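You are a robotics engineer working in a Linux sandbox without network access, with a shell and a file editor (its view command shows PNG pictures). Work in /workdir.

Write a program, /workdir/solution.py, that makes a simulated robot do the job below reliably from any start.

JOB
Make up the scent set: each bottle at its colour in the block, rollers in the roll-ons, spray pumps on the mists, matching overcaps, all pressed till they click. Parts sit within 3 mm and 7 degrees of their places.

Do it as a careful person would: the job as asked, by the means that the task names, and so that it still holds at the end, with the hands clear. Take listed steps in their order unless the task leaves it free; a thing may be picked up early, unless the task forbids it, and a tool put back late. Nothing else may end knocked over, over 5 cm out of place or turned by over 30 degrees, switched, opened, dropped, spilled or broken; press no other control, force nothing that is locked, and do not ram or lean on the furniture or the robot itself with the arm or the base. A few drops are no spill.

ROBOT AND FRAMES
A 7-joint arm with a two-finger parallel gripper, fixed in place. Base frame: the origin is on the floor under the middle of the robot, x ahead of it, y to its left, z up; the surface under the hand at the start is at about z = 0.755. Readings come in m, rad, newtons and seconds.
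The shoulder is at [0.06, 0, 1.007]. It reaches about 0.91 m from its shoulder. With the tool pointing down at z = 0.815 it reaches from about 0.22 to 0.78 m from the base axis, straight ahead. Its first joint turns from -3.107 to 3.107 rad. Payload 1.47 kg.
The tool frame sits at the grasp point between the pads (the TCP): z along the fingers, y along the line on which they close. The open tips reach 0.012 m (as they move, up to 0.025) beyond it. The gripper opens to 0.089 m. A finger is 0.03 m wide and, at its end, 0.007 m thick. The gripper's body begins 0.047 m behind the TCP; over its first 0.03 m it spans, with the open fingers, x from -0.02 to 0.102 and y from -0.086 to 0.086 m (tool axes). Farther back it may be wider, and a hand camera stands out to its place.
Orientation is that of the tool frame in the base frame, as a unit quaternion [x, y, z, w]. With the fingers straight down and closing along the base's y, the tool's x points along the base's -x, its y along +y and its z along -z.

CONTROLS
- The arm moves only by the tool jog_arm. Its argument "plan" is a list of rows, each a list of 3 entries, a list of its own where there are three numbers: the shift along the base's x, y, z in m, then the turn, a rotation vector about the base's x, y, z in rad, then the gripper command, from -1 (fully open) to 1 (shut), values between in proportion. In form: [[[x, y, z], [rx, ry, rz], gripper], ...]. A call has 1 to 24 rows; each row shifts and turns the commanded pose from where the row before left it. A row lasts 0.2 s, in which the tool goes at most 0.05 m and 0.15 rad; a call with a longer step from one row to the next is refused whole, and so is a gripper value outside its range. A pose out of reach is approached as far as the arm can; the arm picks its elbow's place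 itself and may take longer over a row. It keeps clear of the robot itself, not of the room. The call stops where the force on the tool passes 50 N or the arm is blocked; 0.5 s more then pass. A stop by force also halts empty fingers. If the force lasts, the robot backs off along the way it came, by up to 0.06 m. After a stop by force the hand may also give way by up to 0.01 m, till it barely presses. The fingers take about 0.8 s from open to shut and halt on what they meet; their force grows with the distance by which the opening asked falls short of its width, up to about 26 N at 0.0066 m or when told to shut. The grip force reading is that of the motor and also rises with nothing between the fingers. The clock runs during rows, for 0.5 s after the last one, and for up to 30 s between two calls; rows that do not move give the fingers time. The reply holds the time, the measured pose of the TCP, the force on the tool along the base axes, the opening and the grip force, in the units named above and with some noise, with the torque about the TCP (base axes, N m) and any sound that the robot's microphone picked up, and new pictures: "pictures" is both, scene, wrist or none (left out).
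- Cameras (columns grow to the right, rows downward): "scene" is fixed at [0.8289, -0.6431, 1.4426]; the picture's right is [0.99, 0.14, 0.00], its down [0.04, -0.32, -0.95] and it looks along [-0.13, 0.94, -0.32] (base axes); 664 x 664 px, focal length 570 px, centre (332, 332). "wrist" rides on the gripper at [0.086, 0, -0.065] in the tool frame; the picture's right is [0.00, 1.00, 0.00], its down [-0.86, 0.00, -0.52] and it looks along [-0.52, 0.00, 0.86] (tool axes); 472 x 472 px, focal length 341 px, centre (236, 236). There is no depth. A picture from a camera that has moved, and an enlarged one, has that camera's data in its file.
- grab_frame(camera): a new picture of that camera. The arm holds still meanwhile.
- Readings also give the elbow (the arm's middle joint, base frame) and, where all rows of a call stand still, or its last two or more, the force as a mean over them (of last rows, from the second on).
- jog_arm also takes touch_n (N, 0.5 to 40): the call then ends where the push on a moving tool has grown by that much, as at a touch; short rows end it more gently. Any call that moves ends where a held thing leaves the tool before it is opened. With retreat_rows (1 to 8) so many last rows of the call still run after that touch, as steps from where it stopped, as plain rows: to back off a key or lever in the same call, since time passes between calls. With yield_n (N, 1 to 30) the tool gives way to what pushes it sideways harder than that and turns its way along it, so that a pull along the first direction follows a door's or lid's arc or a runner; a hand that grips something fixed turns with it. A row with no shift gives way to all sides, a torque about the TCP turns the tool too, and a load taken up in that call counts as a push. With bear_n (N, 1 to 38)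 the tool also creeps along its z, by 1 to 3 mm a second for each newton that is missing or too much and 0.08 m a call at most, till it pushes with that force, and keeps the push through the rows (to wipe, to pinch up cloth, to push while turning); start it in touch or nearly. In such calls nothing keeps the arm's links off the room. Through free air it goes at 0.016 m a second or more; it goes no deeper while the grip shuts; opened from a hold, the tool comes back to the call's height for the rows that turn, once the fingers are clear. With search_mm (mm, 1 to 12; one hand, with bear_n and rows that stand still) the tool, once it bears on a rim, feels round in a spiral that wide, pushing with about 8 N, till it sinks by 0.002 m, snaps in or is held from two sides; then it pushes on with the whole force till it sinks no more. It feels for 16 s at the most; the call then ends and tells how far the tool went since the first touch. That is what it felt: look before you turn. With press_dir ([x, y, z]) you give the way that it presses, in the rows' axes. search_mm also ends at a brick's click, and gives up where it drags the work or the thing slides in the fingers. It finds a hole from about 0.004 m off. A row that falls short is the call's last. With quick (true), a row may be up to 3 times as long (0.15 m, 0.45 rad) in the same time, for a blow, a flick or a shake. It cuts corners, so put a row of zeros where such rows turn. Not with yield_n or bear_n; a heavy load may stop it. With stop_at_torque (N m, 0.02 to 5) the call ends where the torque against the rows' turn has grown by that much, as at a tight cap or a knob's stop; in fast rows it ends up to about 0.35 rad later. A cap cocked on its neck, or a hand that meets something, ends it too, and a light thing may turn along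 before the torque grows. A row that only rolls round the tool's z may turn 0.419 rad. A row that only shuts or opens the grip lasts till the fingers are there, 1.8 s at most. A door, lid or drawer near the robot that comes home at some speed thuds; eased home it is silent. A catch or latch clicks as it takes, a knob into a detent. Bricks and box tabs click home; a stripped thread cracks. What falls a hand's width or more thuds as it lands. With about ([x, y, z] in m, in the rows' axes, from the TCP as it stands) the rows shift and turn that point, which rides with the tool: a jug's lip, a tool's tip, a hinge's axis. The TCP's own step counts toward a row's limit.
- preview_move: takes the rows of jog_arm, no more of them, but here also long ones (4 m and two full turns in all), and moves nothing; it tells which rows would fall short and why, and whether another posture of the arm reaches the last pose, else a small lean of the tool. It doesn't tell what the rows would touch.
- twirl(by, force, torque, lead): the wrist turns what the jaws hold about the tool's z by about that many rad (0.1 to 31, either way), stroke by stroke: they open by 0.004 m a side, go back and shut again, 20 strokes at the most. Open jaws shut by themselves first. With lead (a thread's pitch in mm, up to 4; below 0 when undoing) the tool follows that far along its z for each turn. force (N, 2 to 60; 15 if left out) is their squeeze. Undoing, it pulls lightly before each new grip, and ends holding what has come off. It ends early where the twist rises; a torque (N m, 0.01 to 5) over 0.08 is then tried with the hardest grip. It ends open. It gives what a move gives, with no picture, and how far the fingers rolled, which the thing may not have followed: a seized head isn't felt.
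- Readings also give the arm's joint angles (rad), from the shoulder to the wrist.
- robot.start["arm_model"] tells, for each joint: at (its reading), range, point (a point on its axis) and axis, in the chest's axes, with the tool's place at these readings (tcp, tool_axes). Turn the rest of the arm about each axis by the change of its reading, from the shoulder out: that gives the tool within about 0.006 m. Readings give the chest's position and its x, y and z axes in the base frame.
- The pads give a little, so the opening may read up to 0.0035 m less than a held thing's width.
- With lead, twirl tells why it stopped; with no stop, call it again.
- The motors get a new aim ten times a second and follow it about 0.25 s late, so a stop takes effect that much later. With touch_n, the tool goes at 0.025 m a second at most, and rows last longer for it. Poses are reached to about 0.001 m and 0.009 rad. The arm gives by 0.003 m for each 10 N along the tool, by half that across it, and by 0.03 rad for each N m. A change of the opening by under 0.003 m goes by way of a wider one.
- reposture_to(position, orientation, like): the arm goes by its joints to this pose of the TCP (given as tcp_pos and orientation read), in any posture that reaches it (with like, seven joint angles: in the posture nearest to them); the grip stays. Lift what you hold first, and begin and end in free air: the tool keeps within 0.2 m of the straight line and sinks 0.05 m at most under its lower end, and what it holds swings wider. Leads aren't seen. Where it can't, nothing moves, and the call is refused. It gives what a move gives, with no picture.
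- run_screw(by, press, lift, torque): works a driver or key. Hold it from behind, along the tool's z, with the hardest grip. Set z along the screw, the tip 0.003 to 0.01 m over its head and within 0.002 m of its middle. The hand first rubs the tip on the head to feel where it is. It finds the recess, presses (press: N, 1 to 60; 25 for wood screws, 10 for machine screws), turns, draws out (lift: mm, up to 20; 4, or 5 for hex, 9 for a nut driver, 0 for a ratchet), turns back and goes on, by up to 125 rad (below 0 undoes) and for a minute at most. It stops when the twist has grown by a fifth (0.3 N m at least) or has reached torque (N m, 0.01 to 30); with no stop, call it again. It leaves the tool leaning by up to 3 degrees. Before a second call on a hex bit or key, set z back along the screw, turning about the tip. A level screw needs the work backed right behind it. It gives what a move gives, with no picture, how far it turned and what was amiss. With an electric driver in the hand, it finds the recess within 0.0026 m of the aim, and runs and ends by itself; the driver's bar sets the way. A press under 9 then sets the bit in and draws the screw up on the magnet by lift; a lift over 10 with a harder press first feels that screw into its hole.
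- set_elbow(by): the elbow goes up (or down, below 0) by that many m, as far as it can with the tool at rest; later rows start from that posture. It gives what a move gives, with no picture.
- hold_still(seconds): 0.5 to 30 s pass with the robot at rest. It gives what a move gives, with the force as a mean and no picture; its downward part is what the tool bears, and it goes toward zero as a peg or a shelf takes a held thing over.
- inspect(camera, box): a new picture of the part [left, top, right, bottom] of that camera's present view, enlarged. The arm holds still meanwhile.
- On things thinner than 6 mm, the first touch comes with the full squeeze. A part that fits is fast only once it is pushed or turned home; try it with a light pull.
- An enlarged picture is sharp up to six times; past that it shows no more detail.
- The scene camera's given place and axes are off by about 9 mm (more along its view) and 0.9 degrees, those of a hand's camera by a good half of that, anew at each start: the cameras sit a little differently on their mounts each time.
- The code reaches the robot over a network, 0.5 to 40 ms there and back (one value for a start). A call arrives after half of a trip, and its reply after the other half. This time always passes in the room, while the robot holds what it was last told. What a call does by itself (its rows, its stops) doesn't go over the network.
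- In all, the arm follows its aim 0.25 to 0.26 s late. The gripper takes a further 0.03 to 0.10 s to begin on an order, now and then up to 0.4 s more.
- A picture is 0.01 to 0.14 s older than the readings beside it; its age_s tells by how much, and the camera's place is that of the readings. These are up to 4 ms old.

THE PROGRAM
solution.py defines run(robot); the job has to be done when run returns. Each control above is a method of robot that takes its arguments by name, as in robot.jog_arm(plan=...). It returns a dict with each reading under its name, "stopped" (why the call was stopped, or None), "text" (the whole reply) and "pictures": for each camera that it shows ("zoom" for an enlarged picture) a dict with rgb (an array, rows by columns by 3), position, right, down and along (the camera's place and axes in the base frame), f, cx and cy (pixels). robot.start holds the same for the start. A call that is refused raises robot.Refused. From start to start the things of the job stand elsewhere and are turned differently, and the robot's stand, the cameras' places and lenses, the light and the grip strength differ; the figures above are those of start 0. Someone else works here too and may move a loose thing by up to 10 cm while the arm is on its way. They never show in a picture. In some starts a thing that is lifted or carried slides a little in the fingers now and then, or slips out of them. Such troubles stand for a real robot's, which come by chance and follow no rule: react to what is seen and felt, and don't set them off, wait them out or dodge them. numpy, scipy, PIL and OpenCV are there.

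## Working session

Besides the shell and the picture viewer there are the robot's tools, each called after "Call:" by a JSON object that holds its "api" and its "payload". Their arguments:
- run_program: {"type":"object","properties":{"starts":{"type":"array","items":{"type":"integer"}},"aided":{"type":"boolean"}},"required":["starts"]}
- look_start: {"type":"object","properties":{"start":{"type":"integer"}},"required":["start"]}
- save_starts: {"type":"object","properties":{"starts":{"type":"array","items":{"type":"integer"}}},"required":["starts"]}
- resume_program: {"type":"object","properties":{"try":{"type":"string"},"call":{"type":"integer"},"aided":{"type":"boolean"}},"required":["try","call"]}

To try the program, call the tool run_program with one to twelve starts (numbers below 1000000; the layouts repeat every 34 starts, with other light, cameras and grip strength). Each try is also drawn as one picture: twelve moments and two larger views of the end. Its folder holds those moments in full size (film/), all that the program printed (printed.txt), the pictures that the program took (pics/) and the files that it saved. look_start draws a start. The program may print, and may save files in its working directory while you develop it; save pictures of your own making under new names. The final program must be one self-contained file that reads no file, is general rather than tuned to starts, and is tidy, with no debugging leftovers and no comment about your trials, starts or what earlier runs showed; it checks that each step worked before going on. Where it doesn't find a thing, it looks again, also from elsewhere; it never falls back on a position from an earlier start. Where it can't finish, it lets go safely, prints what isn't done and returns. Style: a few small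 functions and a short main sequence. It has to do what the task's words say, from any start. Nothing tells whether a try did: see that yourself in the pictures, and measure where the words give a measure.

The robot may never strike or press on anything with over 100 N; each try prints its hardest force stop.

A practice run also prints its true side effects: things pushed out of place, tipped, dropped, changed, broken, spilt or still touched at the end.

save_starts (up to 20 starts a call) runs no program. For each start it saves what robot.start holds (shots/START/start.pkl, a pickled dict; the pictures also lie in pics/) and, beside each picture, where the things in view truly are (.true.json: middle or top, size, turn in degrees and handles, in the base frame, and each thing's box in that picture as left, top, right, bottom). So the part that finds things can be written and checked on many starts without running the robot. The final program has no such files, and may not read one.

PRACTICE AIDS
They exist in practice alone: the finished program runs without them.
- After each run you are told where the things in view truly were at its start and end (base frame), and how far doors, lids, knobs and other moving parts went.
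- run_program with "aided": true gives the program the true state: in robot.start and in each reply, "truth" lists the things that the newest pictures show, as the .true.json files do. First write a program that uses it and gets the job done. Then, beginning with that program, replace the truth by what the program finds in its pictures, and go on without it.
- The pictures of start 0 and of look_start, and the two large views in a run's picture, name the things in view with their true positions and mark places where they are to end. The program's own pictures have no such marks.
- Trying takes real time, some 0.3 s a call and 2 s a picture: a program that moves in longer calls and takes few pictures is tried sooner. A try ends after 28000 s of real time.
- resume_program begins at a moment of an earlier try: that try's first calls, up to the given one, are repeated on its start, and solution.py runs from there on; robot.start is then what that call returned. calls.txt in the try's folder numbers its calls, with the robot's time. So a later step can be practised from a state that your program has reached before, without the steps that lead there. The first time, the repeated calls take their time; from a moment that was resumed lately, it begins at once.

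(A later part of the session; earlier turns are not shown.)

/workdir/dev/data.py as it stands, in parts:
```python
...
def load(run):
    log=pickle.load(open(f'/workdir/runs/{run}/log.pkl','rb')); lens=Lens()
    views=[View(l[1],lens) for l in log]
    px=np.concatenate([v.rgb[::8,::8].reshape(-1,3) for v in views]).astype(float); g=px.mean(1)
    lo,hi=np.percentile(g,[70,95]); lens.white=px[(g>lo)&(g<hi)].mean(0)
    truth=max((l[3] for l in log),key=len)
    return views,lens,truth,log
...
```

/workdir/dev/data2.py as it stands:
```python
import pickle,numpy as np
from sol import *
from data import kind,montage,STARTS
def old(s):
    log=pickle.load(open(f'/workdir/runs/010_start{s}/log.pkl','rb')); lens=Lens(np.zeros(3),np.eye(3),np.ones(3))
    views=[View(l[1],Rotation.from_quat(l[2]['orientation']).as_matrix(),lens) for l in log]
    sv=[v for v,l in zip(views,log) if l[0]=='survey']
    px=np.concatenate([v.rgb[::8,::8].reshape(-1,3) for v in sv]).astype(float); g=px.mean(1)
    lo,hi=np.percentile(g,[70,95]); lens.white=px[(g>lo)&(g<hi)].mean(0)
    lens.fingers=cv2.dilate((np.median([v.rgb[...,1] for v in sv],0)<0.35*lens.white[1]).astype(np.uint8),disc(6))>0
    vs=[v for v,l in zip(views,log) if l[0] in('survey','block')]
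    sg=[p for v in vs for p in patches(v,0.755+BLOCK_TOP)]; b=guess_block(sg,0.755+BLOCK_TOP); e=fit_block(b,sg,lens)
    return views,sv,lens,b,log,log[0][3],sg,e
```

```bash
cd /workdir; sed -n 330,450p dev/sol.py
```

```text
def resting_poses(shape, spot, table, count=1500):
    """Random ways for the shape to stand, lie or lean over the spot."""
    lean = RNG.normal(0, 0.3, count) * (RNG.random(count) < 0.4)
    tilt = RNG.choice([0, np.pi], count, p=[0.8, 0.2]), np.pi / 2 + lean
    tilt = np.where(RNG.random(count) < 0.2, *tilt)[:, None]
    axes = heading(RNG.uniform(0, 2 * np.pi, count)) * np.sin(tilt) + UP * np.cos(tilt)
    middles = spot + RNG.normal(0, 4 * MM, (count, 3)) + axes * RNG.uniform(-0.45, 0.3, (count, 1)) * shape.length
    middles[:, 2] = table + RNG.choice([0, BOARD_TOP, BLOCK_TOP], count, p=[0.5, 0.4, 0.1]) + shape.depth(axes)
    return middles, axes


def fit_resting(views, spot, table, shapes, colour):
    """The best pose of each shape at the spot."""
    rough = Focus(views, spot, 0.075, 0.7 * MM, colour, 2.2)
    for shape in shapes:
        def on(focus):
            return lambda m, a: focus.score(shape, m, a) - 20 * np.maximum(0, table - 2 * MM + shape.depth(a) - m[:, 2])
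        lever = shape.length / 3
        middle, axis, _ = climb(on(rough), *resting_poses(shape, spot, table), np.geomspace(3, 0.7, 8) * MM, lever, 12, 100)
        sharp, spreads = Focus(views, middle, 0.045, 0.3 * MM, colour, 1.0), np.geomspace(1, 0.06, 14) * MM
        fits = [climb(on(sharp), middle[None], way * axis[None], spreads, lever) for way in (1, -1)]
        middle, axis, score = max(fits, key=lambda fit: fit[2])
        if axis[2] > 0.98:
            middle, axis, _ = climb(on(sharp), middle[None], UP[None], spreads[4:], np.inf)
        yield Part(shape, colour, middle, axis, score)


def fit_in_place(view, part):
    """The best score of a part in one view, within about a millimetre of where it should be."""
    focus = Focus([view], part.middle, 0.045, 0.3 * MM, part.colour, 1.2)
    def score(middles, axes):
        return focus.score(part.shape, middles, axes) - 0.03 * np.sum((middles - part.middle) ** 2, 1) / MM ** 2
    return climb(score, part.middle[None], part.axis[None], [0.5 * MM] * 4, np.inf)[2]


def fit_held(view, part, closing):
    """Where a part that may have slid is between pads that close along the given direction."""
    def on(focus):
        def score(middles, axes):
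            off = middles - part.middle
            astray = (off @ closing / MM) ** 2 + (axes @ closing / 0.03) ** 2
            slid = np.linalg.norm(off, axis=1) / (10 * MM) + np.linalg.norm(axes - part.axis, axis=1) / 0.3
            return focus.score(part.shape, middles, axes) - 0.03 * astray - 0.04 * slid
        return score
    in_plane, lever = np.eye(3) - np.outer(closing, closing), part.shape.length / 3
    spread = RNG.random((1500, 1))
    middles = part.middle + spread * RNG.normal(0, 8 * MM, (1500, 3)) @ in_plane
    axes = unit(part.axis + spread * RNG.normal(0, 0.2, (1500, 3)) @ in_plane)
    rough, sharp = (Focus([view], part.middle, 0.05, pixel * MM, part.colour, 1.5) for pixel in (0.5, 0.2))
    middle, axis, _ = climb(on(rough), middles, axes, np.geomspace(1.5, 0.4, 6) * MM, lever, 10, 100)
    middle, axis, score = climb(on(sharp), middle[None], axis[None], np.geomspace(0.6, 0.05, 14) * MM, lever, 6, 80)
    return replace(part, middle=middle, axis=axis, score=score)


# ---------------------------------------------------------------- the block

@dataclass
class Block:
    """The block's frame: its origin is the middle patch, x runs along the patches, y to the holes."""
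    origin: np.ndarray
    yaw: float
    order: list

    def point(self, x, y):
        return self.origin + x * heading(self.yaw) + y * heading(self.yaw + np.pi / 2)

    def place(self, colour, y=0.0):
        return self.point(PITCH * (self.order.index(colour) - 2), y)

    def outline(self, margin=0.0):
        return np.array([self.point(*corner) for corner in BLOCK_OUTLINE + margin * np.sign(BLOCK_OUTLINE)])

    def label(self, view, pixel=0.5 * MM):
        """The strip from 40 mm before the patches to 40 mm behind them, as seen from straight above."""
        steps = (pixel * heading(self.yaw + angle) for angle in (0, np.pi / 2))
        return view.resample(view.image()[..., 1].copy(), self.point(-0.125, -0.04), *steps, (500, 160), np.nan)


def patches(view, level):
    """The view, colour and middle pixel of each colour patch that is seen whole."""
    image = blur(view.image(), 0.7)
    for colour in COLOURS:
        mask = (likeness(image, colour) > 0.4).astype(np.uint8)
        for contour in cv2.findContours(mask, cv2.RETR_EXTERNAL, cv2.CHAIN_APPROX_NONE)[0]:
            if len(contour) > 60 and 0 < contour.min() and contour.max() < len(mask) - 1:
                middle, sides, _ = cv2.minAreaRect((view.on_level(contour[:, 0], level)[:, :2] / MM).astype(np.float32))
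                if 41 < max(sides) < 50 and 8 < min(sides) < 14:
                    yield view, colour, view.project(np.append(np.array(middle) * MM, level))


def guess_block(sightings, level):
    """A first pose of the block and the order of its colours, with the holes on the darker side."""
    places = {colour: [view.on_level(pixel, level) for view, seen, pixel in sightings if seen == colour]
              for colour in COLOURS}
    if not all(places.values()):
        raise Setback("the block was not found")
    places = {colour: np.median(points, 0) for colour, points in places.items()}
    middle = np.mean(list(places.values()), 0)
    along = np.linalg.svd(np.array(list(places.values())) - middle)[2][0]
    order = sorted(places, key=lambda colour: places[colour] @ along)
    block = Block(middle, np.arctan2(along[1], along[0]), order)
    label = np.nanmedian([block.label(view) for view, _, _ in sightings], 0)
    if np.nanmedian(label[98:110]) > np.nanmedian(label[50:62]):
        return Block(middle, block.yaw + np.pi, order[::-1])
    return block


def fit_block(block, sightings, lens=None):
    """Fits the block to its patches; with a lens, also its height and the camera's mounting."""
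    def misses(x):
        block.origin[:2], block.yaw = x[:2], x[2]
        if lens:
            block.origin[2], lens.shift, lens.twist = x[3], x[4:7], turn(x[7:])
        return np.concatenate([view.project(block.place(colour)) - pixel for view, colour, pixel in sightings] + [30 * x[4:]])
    x = np.r_[block.origin[:2], block.yaw, [block.origin[2]] + [0] * 6 if lens else []]
    x = least_squares(misses, x, loss="soft_l1", x_scale=MM).x
    x = least_squares(misses, x, loss="cauchy", f_scale=0.7, x_scale=MM).x
    return np.median(abs(misses(x)))


def read_mists(block, views):
```

```bash
cd /workdir; cat dev/t19.py; python -c "
import json,pickle
s=pickle.load(open('shots/0/start.pkl','rb'))
print(s['arm_model'])
import glob
f=glob.glob('shots/0/pics/*scene*.true.json')[0]
t=json.load(open(f))
print(type(t))
for o in (t if isinstance(t,list) else t['things']): print({k:v for k,v in o.items() if k!='box'})
"
```

```text
from data2 import *
import time,sys
res=pickle.load(open('fits.pkl','rb')); SH={'bottle':BOTTLE,'roller':ROLLER,'pump':PUMP,'cap33':ROLL_ON_CAP,'cap37':MIST_CAP}
from relief import hcol
def bench(a,b,k=1.2):
    ang=-np.pi/4; c,s=np.cos(ang),np.sin(ang); M=np.array([[c,s,0],[s,-c,0]])*k
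    M[:,2]=np.array([400,150])-M[:,:2]@((b.origin[:2]-MAP_CORNER)/CELL)
    return cv2.warpAffine(a,M,(800,330),flags=cv2.INTER_NEAREST)
out=[]
for s in map(int,sys.argv[1:]):
    views,sv,lens,b,log,truth,sg,e=old(s); table=b.origin[2]-BLOCK_TOP
    parts=[Part(SH[r[0]],r[1],r[2],r[3]) for k,r in res.items() if k[0]==s]
    t=time.time(); H=height_map(sv,table,b,parts); t1=time.time(); B=bare_table(sv,table,parts); t2=time.time(); sp=[likely_spots(sv,table,c,b) for c in [None,*COLOURS]]
    print(s,t1-t,t2-t1,time.time()-t2,[len(x) for x in sp]); t=time.time(); Hr=raised(H,table,b,parts); Obstacles(Hr,table,b.origin); print(time.time()-t)
    pickle.dump((H,B),open(f'/tmp/H{s}.pkl','wb'))
    out+=[bench(hcol(Hr,Hr>0),b),bench(np.dstack([B*255]*3).astype(np.uint8),b)]
montage(out,2)
{'at': [1.15593, -0.03857, 0.00908, 1.78181, 0.00035, 1.39836, -1.97693], 'range': [[-3.05433, 3.05433], [-2.02458, 2.05949], [-3.05433, 3.05433], [-0.05236, 3.15905], [-3.05433, 3.05433], [-1.65806, 3.10669], [-3.05433, 3.05433]], 'point': [[0.06, 0.0, 0.0], [0.06, 0.0, 0.0], [0.0555, -0.0103, 0.2928], [0.0762, 0.0379, 0.2948], [0.2146, 0.3601, 0.3124], [0.2146, 0.3601, 0.3124], [0.2446, 0.4299, 0.2154]], 'axis': [[0.0, 0.0, 1.0], [-0.9152, 0.4031, 0.0], [-0.0155, -0.0352, 0.9993], [-0.9188, 0.3947, -0.0003], [0.3889, 0.9051, -0.1717], [-0.9188, 0.3948, -0.0001], [0.0, 0.0, -1.0]], 'slides': [False, False, False, False, False, False, False], 'tcp': [0.2446, 0.4299, 0.0656], 'tool_axes': [[-1.0, -0.0003, 0.0], [-0.0003, 1.0, 0.0], [0.0, 0.0, -1.0]]}
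<class 'dict'>
{'name': 'walnut scent block', 'centre': [0.376, 0.459, 0.768], 'size': [0.26, 0.08, 0.027], 'yaw': -39.0, 'tilt': 0, 'foot_top_z': [0.755, 0.782]}
{'name': 'pink scent bottle', 'centre': [0.132, 0.656, 0.794], 'size': [0.024, 0.024, 0.06], 'yaw': 108.0, 'tilt': 0, 'foot_top_z': [0.764, 0.824]}
{'name': 'blue scent bottle', 'centre': [0.222, 0.436, 0.785], 'size': [0.024, 0.024, 0.06], 'yaw': 60.0, 'tilt': 0, 'foot_top_z': [0.755, 0.815]}
{'name': 'yellow scent bottle', 'centre': [0.235, 0.706, 0.794], 'size': [0.024, 0.024, 0.06], 'yaw': 112.0, 'tilt': 0, 'foot_top_z': [0.764, 0.824]}
{'name': 'purple scent bottle', 'centre': [0.182, 0.488, 0.785], 'size': [0.024, 0.024, 0.06], 'yaw': 106.0, 'tilt': 0, 'foot_top_z': [0.755, 0.815]}
{'name': 'green scent bottle', 'centre': [0.024, 0.643, 0.785], 'size': [0.024, 0.024, 0.06], 'yaw': -49.0, 'tilt': 0, 'foot_top_z': [0.755, 0.815]}
{'name': 'roller ball plug', 'centre': [0.346, 0.331, 0.767], 'size': [0.014, 0.014, 0.023], 'yaw': -105.0, 'tilt': 0, 'foot_top_z': [0.755, 0.778]}
{'name': 'spray pump', 'centre': [0.528, 0.11, 0.764], 'size': [0.019, 0.019, 0.072], 'yaw': 17.0, 'tilt': 90, 'foot_top_z': [0.755, 0.774]}
{'name': 'roller ball plug', 'centre': [0.717, 0.279, 0.762], 'size': [0.014, 0.014, 0.023], 'yaw': 3.0, 'tilt': 90, 'foot_top_z': [0.754, 0.771]}
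{'name': 'spray pump', 'centre': [0.622, 0.082, 0.765], 'size': [0.019, 0.019, 0.072], 'yaw': -69.0, 'tilt': 93, 'foot_top_z': [0.754, 0.777]}
{'name': 'roller ball plug', 'centre': [0.509, 0.454, 0.767], 'size': [0.014, 0.014, 0.023], 'yaw': -120.0, 'tilt': 0, 'foot_top_z': [0.755, 0.778]}
{'name': 'pink overcap', 'centre': [0.629, 0.196, 0.78], 'size': [0.025, 0.025, 0.033], 'yaw': 63.0, 'tilt': 0, 'foot_top_z': [0.764, 0.797]}
{'name': 'blue overcap', 'centre': [0.554, 0.316, 0.782], 'size': [0.025, 0.025, 0.037], 'yaw': -130.0, 'tilt': 0, 'foot_top_z': [0.764, 0.801]}
{'name': 'yellow overcap', 'centre': [0.679, 0.164, 0.78], 'size': [0.025, 0.025, 0.033], 'yaw': -44.0, 'tilt': 0, 'foot_top_z': [0.764, 0.797]}
{'name': 'purple overcap', 'centre': [0.624, 0.321, 0.773], 'size': [0.025, 0.025, 0.037], 'yaw': 73.0, 'tilt': 0, 'foot_top_z': [0.755, 0.792]}
{'name': 'green overcap', 'centre': [0.573, 0.243, 0.78], 'size': [0.025, 0.025, 0.033], 'yaw': -49.0, 'tilt': 0, 'foot_top_z': [0.764, 0.797]}
```

View /workdir/start0/pics/000_scene.png

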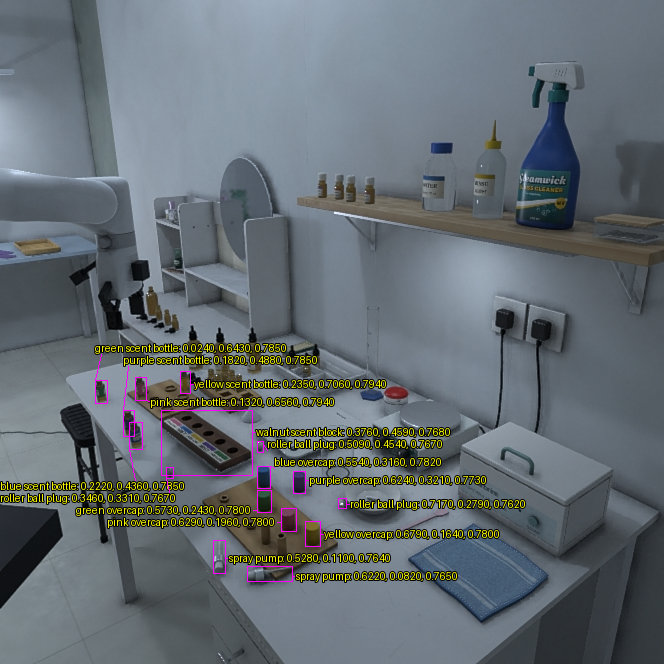

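```bash
cd /workdir; ls runs/010_start5/pics | head -100 | tr '\n' ' '; cat mont.py; cat dev/exp.py | head -120
```

```text
000_scene.json 000_scene.png 000_wrist.json 000_wrist.png 002_wrist.json 002_wrist.png 005_wrist.json 005_wrist.png 007_wrist.json 007_wrist.png 009_wrist.json 009_wrist.png 011_wrist.json 011_wrist.png 014_wrist.json 014_wrist.png 016_wrist.json 016_wrist.png 018_wrist.json 018_wrist.png 020_wrist.json 020_wrist.png 023_wrist.json 023_wrist.png 025_wrist.json 025_wrist.png 027_wrist.json 027_wrist.png 029_wrist.json 029_wrist.png 032_wrist.json 032_wrist.png 034_wrist.json 034_wrist.png 036_wrist.json 036_wrist.png 038_wrist.json 038_wrist.png 041_wrist.json 041_wrist.png 043_wrist.json 043_wrist.png 045_wrist.json 045_wrist.png 047_wrist.json 047_wrist.png 049_wrist.json 049_wrist.png 052_wrist.json 052_wrist.png 054_wrist.json 054_wrist.png 056_wrist.json 056_wrist.png 058_wrist.json 058_wrist.png 061_wrist.json 061_wrist.png 063_wrist.json 063_wrist.png 065_wrist.json 065_wrist.png 068_wrist.json 068_wrist.png 070_zoom.json 070_zoom.png 072_zoom.json 072_zoom.png 075_zoom.json 075_zoom.png 077_zoom.json 077_zoom.png 079_zoom.json 079_zoom.png 081_zoom.json 081_zoom.png 084_zoom.json 084_zoom.png 086_zoom.json 086_zoom.png 088_zoom.json 088_zoom.png 090_zoom.json 090_zoom.png 093_zoom.json 093_zoom.png 095_zoom.json 095_zoom.png 097_zoom.json 097_zoom.png 099_zoom.json 099_zoom.png 102_zoom.json 102_zoom.png 104_zoom.json 104_zoom.png 106_zoom.json 106_zoom.png 109_zoom.json 109_zoom.png import sys,glob
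from PIL import Image, ImageDraw
import numpy as np
def mont(files,out,cols=4,size=None,gain=True):
    ims=[Image.open(f).convert('RGB') for f in files]
    w,h=size or ims[0].size
    M=Image.new('RGB',(w*min(cols,len(ims)),h*((len(ims)+cols-1)//cols)))
    for i,(f,im) in enumerate(zip(files,ims)):
        im=im.resize((w,h),Image.LANCZOS)
        if gain:
            a=np.asarray(im).astype(float); a*=min(2.2,230/np.percentile(a,99)); im=Image.fromarray(a.clip(0,255).astype('uint8'))
        ImageDraw.Draw(im).text((3,3),f.split('/')[-1],fill=(255,255,0))
        M.paste(im,((i%cols)*w,(i//cols)*h))
    M.save(out)
if __name__=='__main__':
    cols=int(sys.argv[1]); sz=int(sys.argv[2])
    mont(sys.argv[3:],'/tmp/m.png',cols,(sz,sz))
import numpy as np, os, sys, time, pickle
from kin import *
from vis import *
np.set_printoptions(precision=4,suppress=True,linewidth=170)
CAM=np.array([0.086,0,-0.065]); AL=unit([-0.516,0,0.8565])
class X:
    cut=60
    def __init__(s,robot):
        s.robot=robot; s.st=robot.start; s.arm=Arm(robot.start) if 'arm_model' in robot.start else None; s.g=-1; s.log=[]; s.lens=Lens()
    @property
    def p(s): return np.array(s.st['tcp_pos'])
    @property
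    def R(s): return Rot.from_quat(s.st['orientation']).as_matrix()
    def show(s,tag=''):
        t=s.st; extra={k:v for k,v in t.items() if k not in('stopped','text','clock','tcp_pos','orientation','ft_force','wrist_torque','gripper_width','grasp_force','joint angles','elbow','chest position','chest axes','truth','pictures','arm_model') and 'joints allow' not in k and not k.startswith('stopped') and k!='mean force'}
        print(tag,t['clock'],t['tcp_pos'],'F',t['ft_force'],'T',t['wrist_torque'],'w',t['gripper_width'],t['grasp_force'],(t['stopped'] or '')[:s.cut],extra or '')
    def goto(s,p,R):
        q,ok,span=s.arm.ik(p,R)
        if not ok[0]: print('no ik',q,span); return False
        try: s.st=s.robot.reposture_to(position=list(p),orientation=list(Rot.from_matrix(R).as_quat()),like=list(q[0]))
        except s.robot.Refused as e: print('refused',e); return False
        return True
    def jog(s,rows,**kw):
        s.st=s.robot.jog_arm(plan=[[list(map(float,d)),list(map(float,w)),float(s.g)] for d,w in rows],**kw); return s.st
    def move(s,p,R=None,step=0.03,still=1,**kw):
        d=p-s.p; w=np.zeros(3) if R is None else Rot.from_matrix(R@s.R.T).as_rotvec()
        n=max(1,int(np.ceil(max(np.linalg.norm(d)/step,np.linalg.norm(w)/0.12))))
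        return s.jog([(d/n,w/n)]*n+[((0,0,0),(0,0,0))]*still,**kw)
    def grip(s,w):
        s.g=1-w/0.0445; return s.jog([((0,0,0),(0,0,0))])
    def pic(s,name,pt=None,half=None):
        if pt is None: r=s.robot.grab_frame(camera='wrist'); P=r['pictures']['wrist']
        else:
            v=s.R.T@(np.array(pt)-s.p)-CAM; d=v@AL; u=236+340.9*v[1]/d; w=236+340.9*(v@np.cross(AL,[0,1,0]))/d; h=min(236,340.9*half/d)
            u=np.clip(u,h,472-h); w=np.clip(w,h,472-h)
            r=s.robot.inspect(camera='wrist',box=[u-h,w-h,u+h,w+h]); P=r['pictures']['zoom']
        s.log.append((name,P,{k:s.st[k] for k in('tcp_pos','orientation','gripper_width')},r.get('truth'))); return View(P,s.lens)
    def look(s,c,az,tilt):
        a=tilt+np.radians(31.07); R=frame(heading(az)*np.sin(a)-UP*np.cos(a),heading(az)*np.cos(a)+UP*np.sin(a))
        return s.goto(c-R@CAM,R)
    def save(s): pickle.dump(s.log,open('log.pkl','wb'))
```

```bash
cd /workdir; cat solution.py; cat tab.py; python tab.py 2>&1 | head -60
```

```text
import sys; sys.path.insert(0,'/workdir/dev')
from exp import *
def run(robot):
    x=X(robot); truth=robot.start['truth']; base=np.array([0.06,0,1.085]); rng=np.random.default_rng(1)
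    def view(c,az,tilt):
        a=tilt+np.radians(31.07); R=frame(heading(az)*np.sin(a)-UP*np.cos(a),heading(az)*np.cos(a)+UP*np.sin(a))
        return x.arm.ik(c-R@CAM,R)[1][0] and x.goto(c-R@CAM,R)
    for r,tilt,azs in [(0.46,17,np.linspace(5,85,6)),(0.61,6,np.linspace(98,-8,10)),(0.78,-5,np.linspace(-6,100,12))]:
        for a in np.radians(azs):
            if view(base+r*heading(a),a,np.radians(tilt)): x.pic('survey')
    truth=max((l[3] for l in x.log),key=len)
    c=np.array([o for o in truth if 'block' in o['name']][0]['centre']); az=np.arctan2(c[1],c[0]-0.06)
    for da,tilt in [(1.9,-0.45),(-1.9,-0.45)]:
        if view(c-0.3*(heading(az+da)*np.sin(tilt)-UP*np.cos(tilt)),az+da,tilt): x.pic('block')
    parts=[(i,o) for i,o in enumerate(truth) if o['name'].split()[-1] in('bottle','plug','pump','overcap')]
    parts.sort(key=lambda o:np.arctan2(o[1]['centre'][1],o[1]['centre'][0]))
    for opts,seq in (([(0,0.1),(0,0.3)],parts),([(1.2,-0.6),(1.7,-0.6),(2.3,-0.6),(2.6,-0.7)],parts[::-1])):
        for i,o in seq:
            c=np.array(o['centre'])+rng.normal(0,0.003,3); az=np.arctan2(c[1],c[0]-0.06)
            for da,tilt in opts:
                if view(c-0.265*(heading(az+da)*np.sin(tilt)-UP*np.cos(tilt)),az+da,tilt):
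                    x.pic(f'close {i}',c,0.04 if 'plug' in o['name'] else 0.06); break
    x.log=[(a,b,c,truth if k==0 else []) for k,(a,b,c,d) in enumerate(x.log)]
    x.save()
import json,sys,pickle,numpy as np
for s in map(int,sys.argv[1:]):
    t=json.load(open(f'shots/{s}/pics/000_scene.true.json'))['things']
    st=pickle.load(open(f'shots/{s}/start.pkl','rb'))
    print('---',s,st['tcp_pos'],st['chest position'],st['pictures']['scene']['position'],st['pictures']['scene']['f'],st['pictures']['wrist']['f'])
    for o in t:
        c=o['centre']
        print(f"{o['name'][:18]:18s} {c[0]:.3f} {c[1]:.3f} r={np.hypot(c[0],c[1]):.2f} z={o['foot_top_z']} yaw {o['yaw']:.0f} tilt {o['tilt']} sz {o['size']}")
```

```bash
cd /workdir; python mont.py 4 400 runs/010_start5/pics/{002,005,007,009,016,018,023,027,032,036,047,056}_wrist.png
```

```text
(no output)
```

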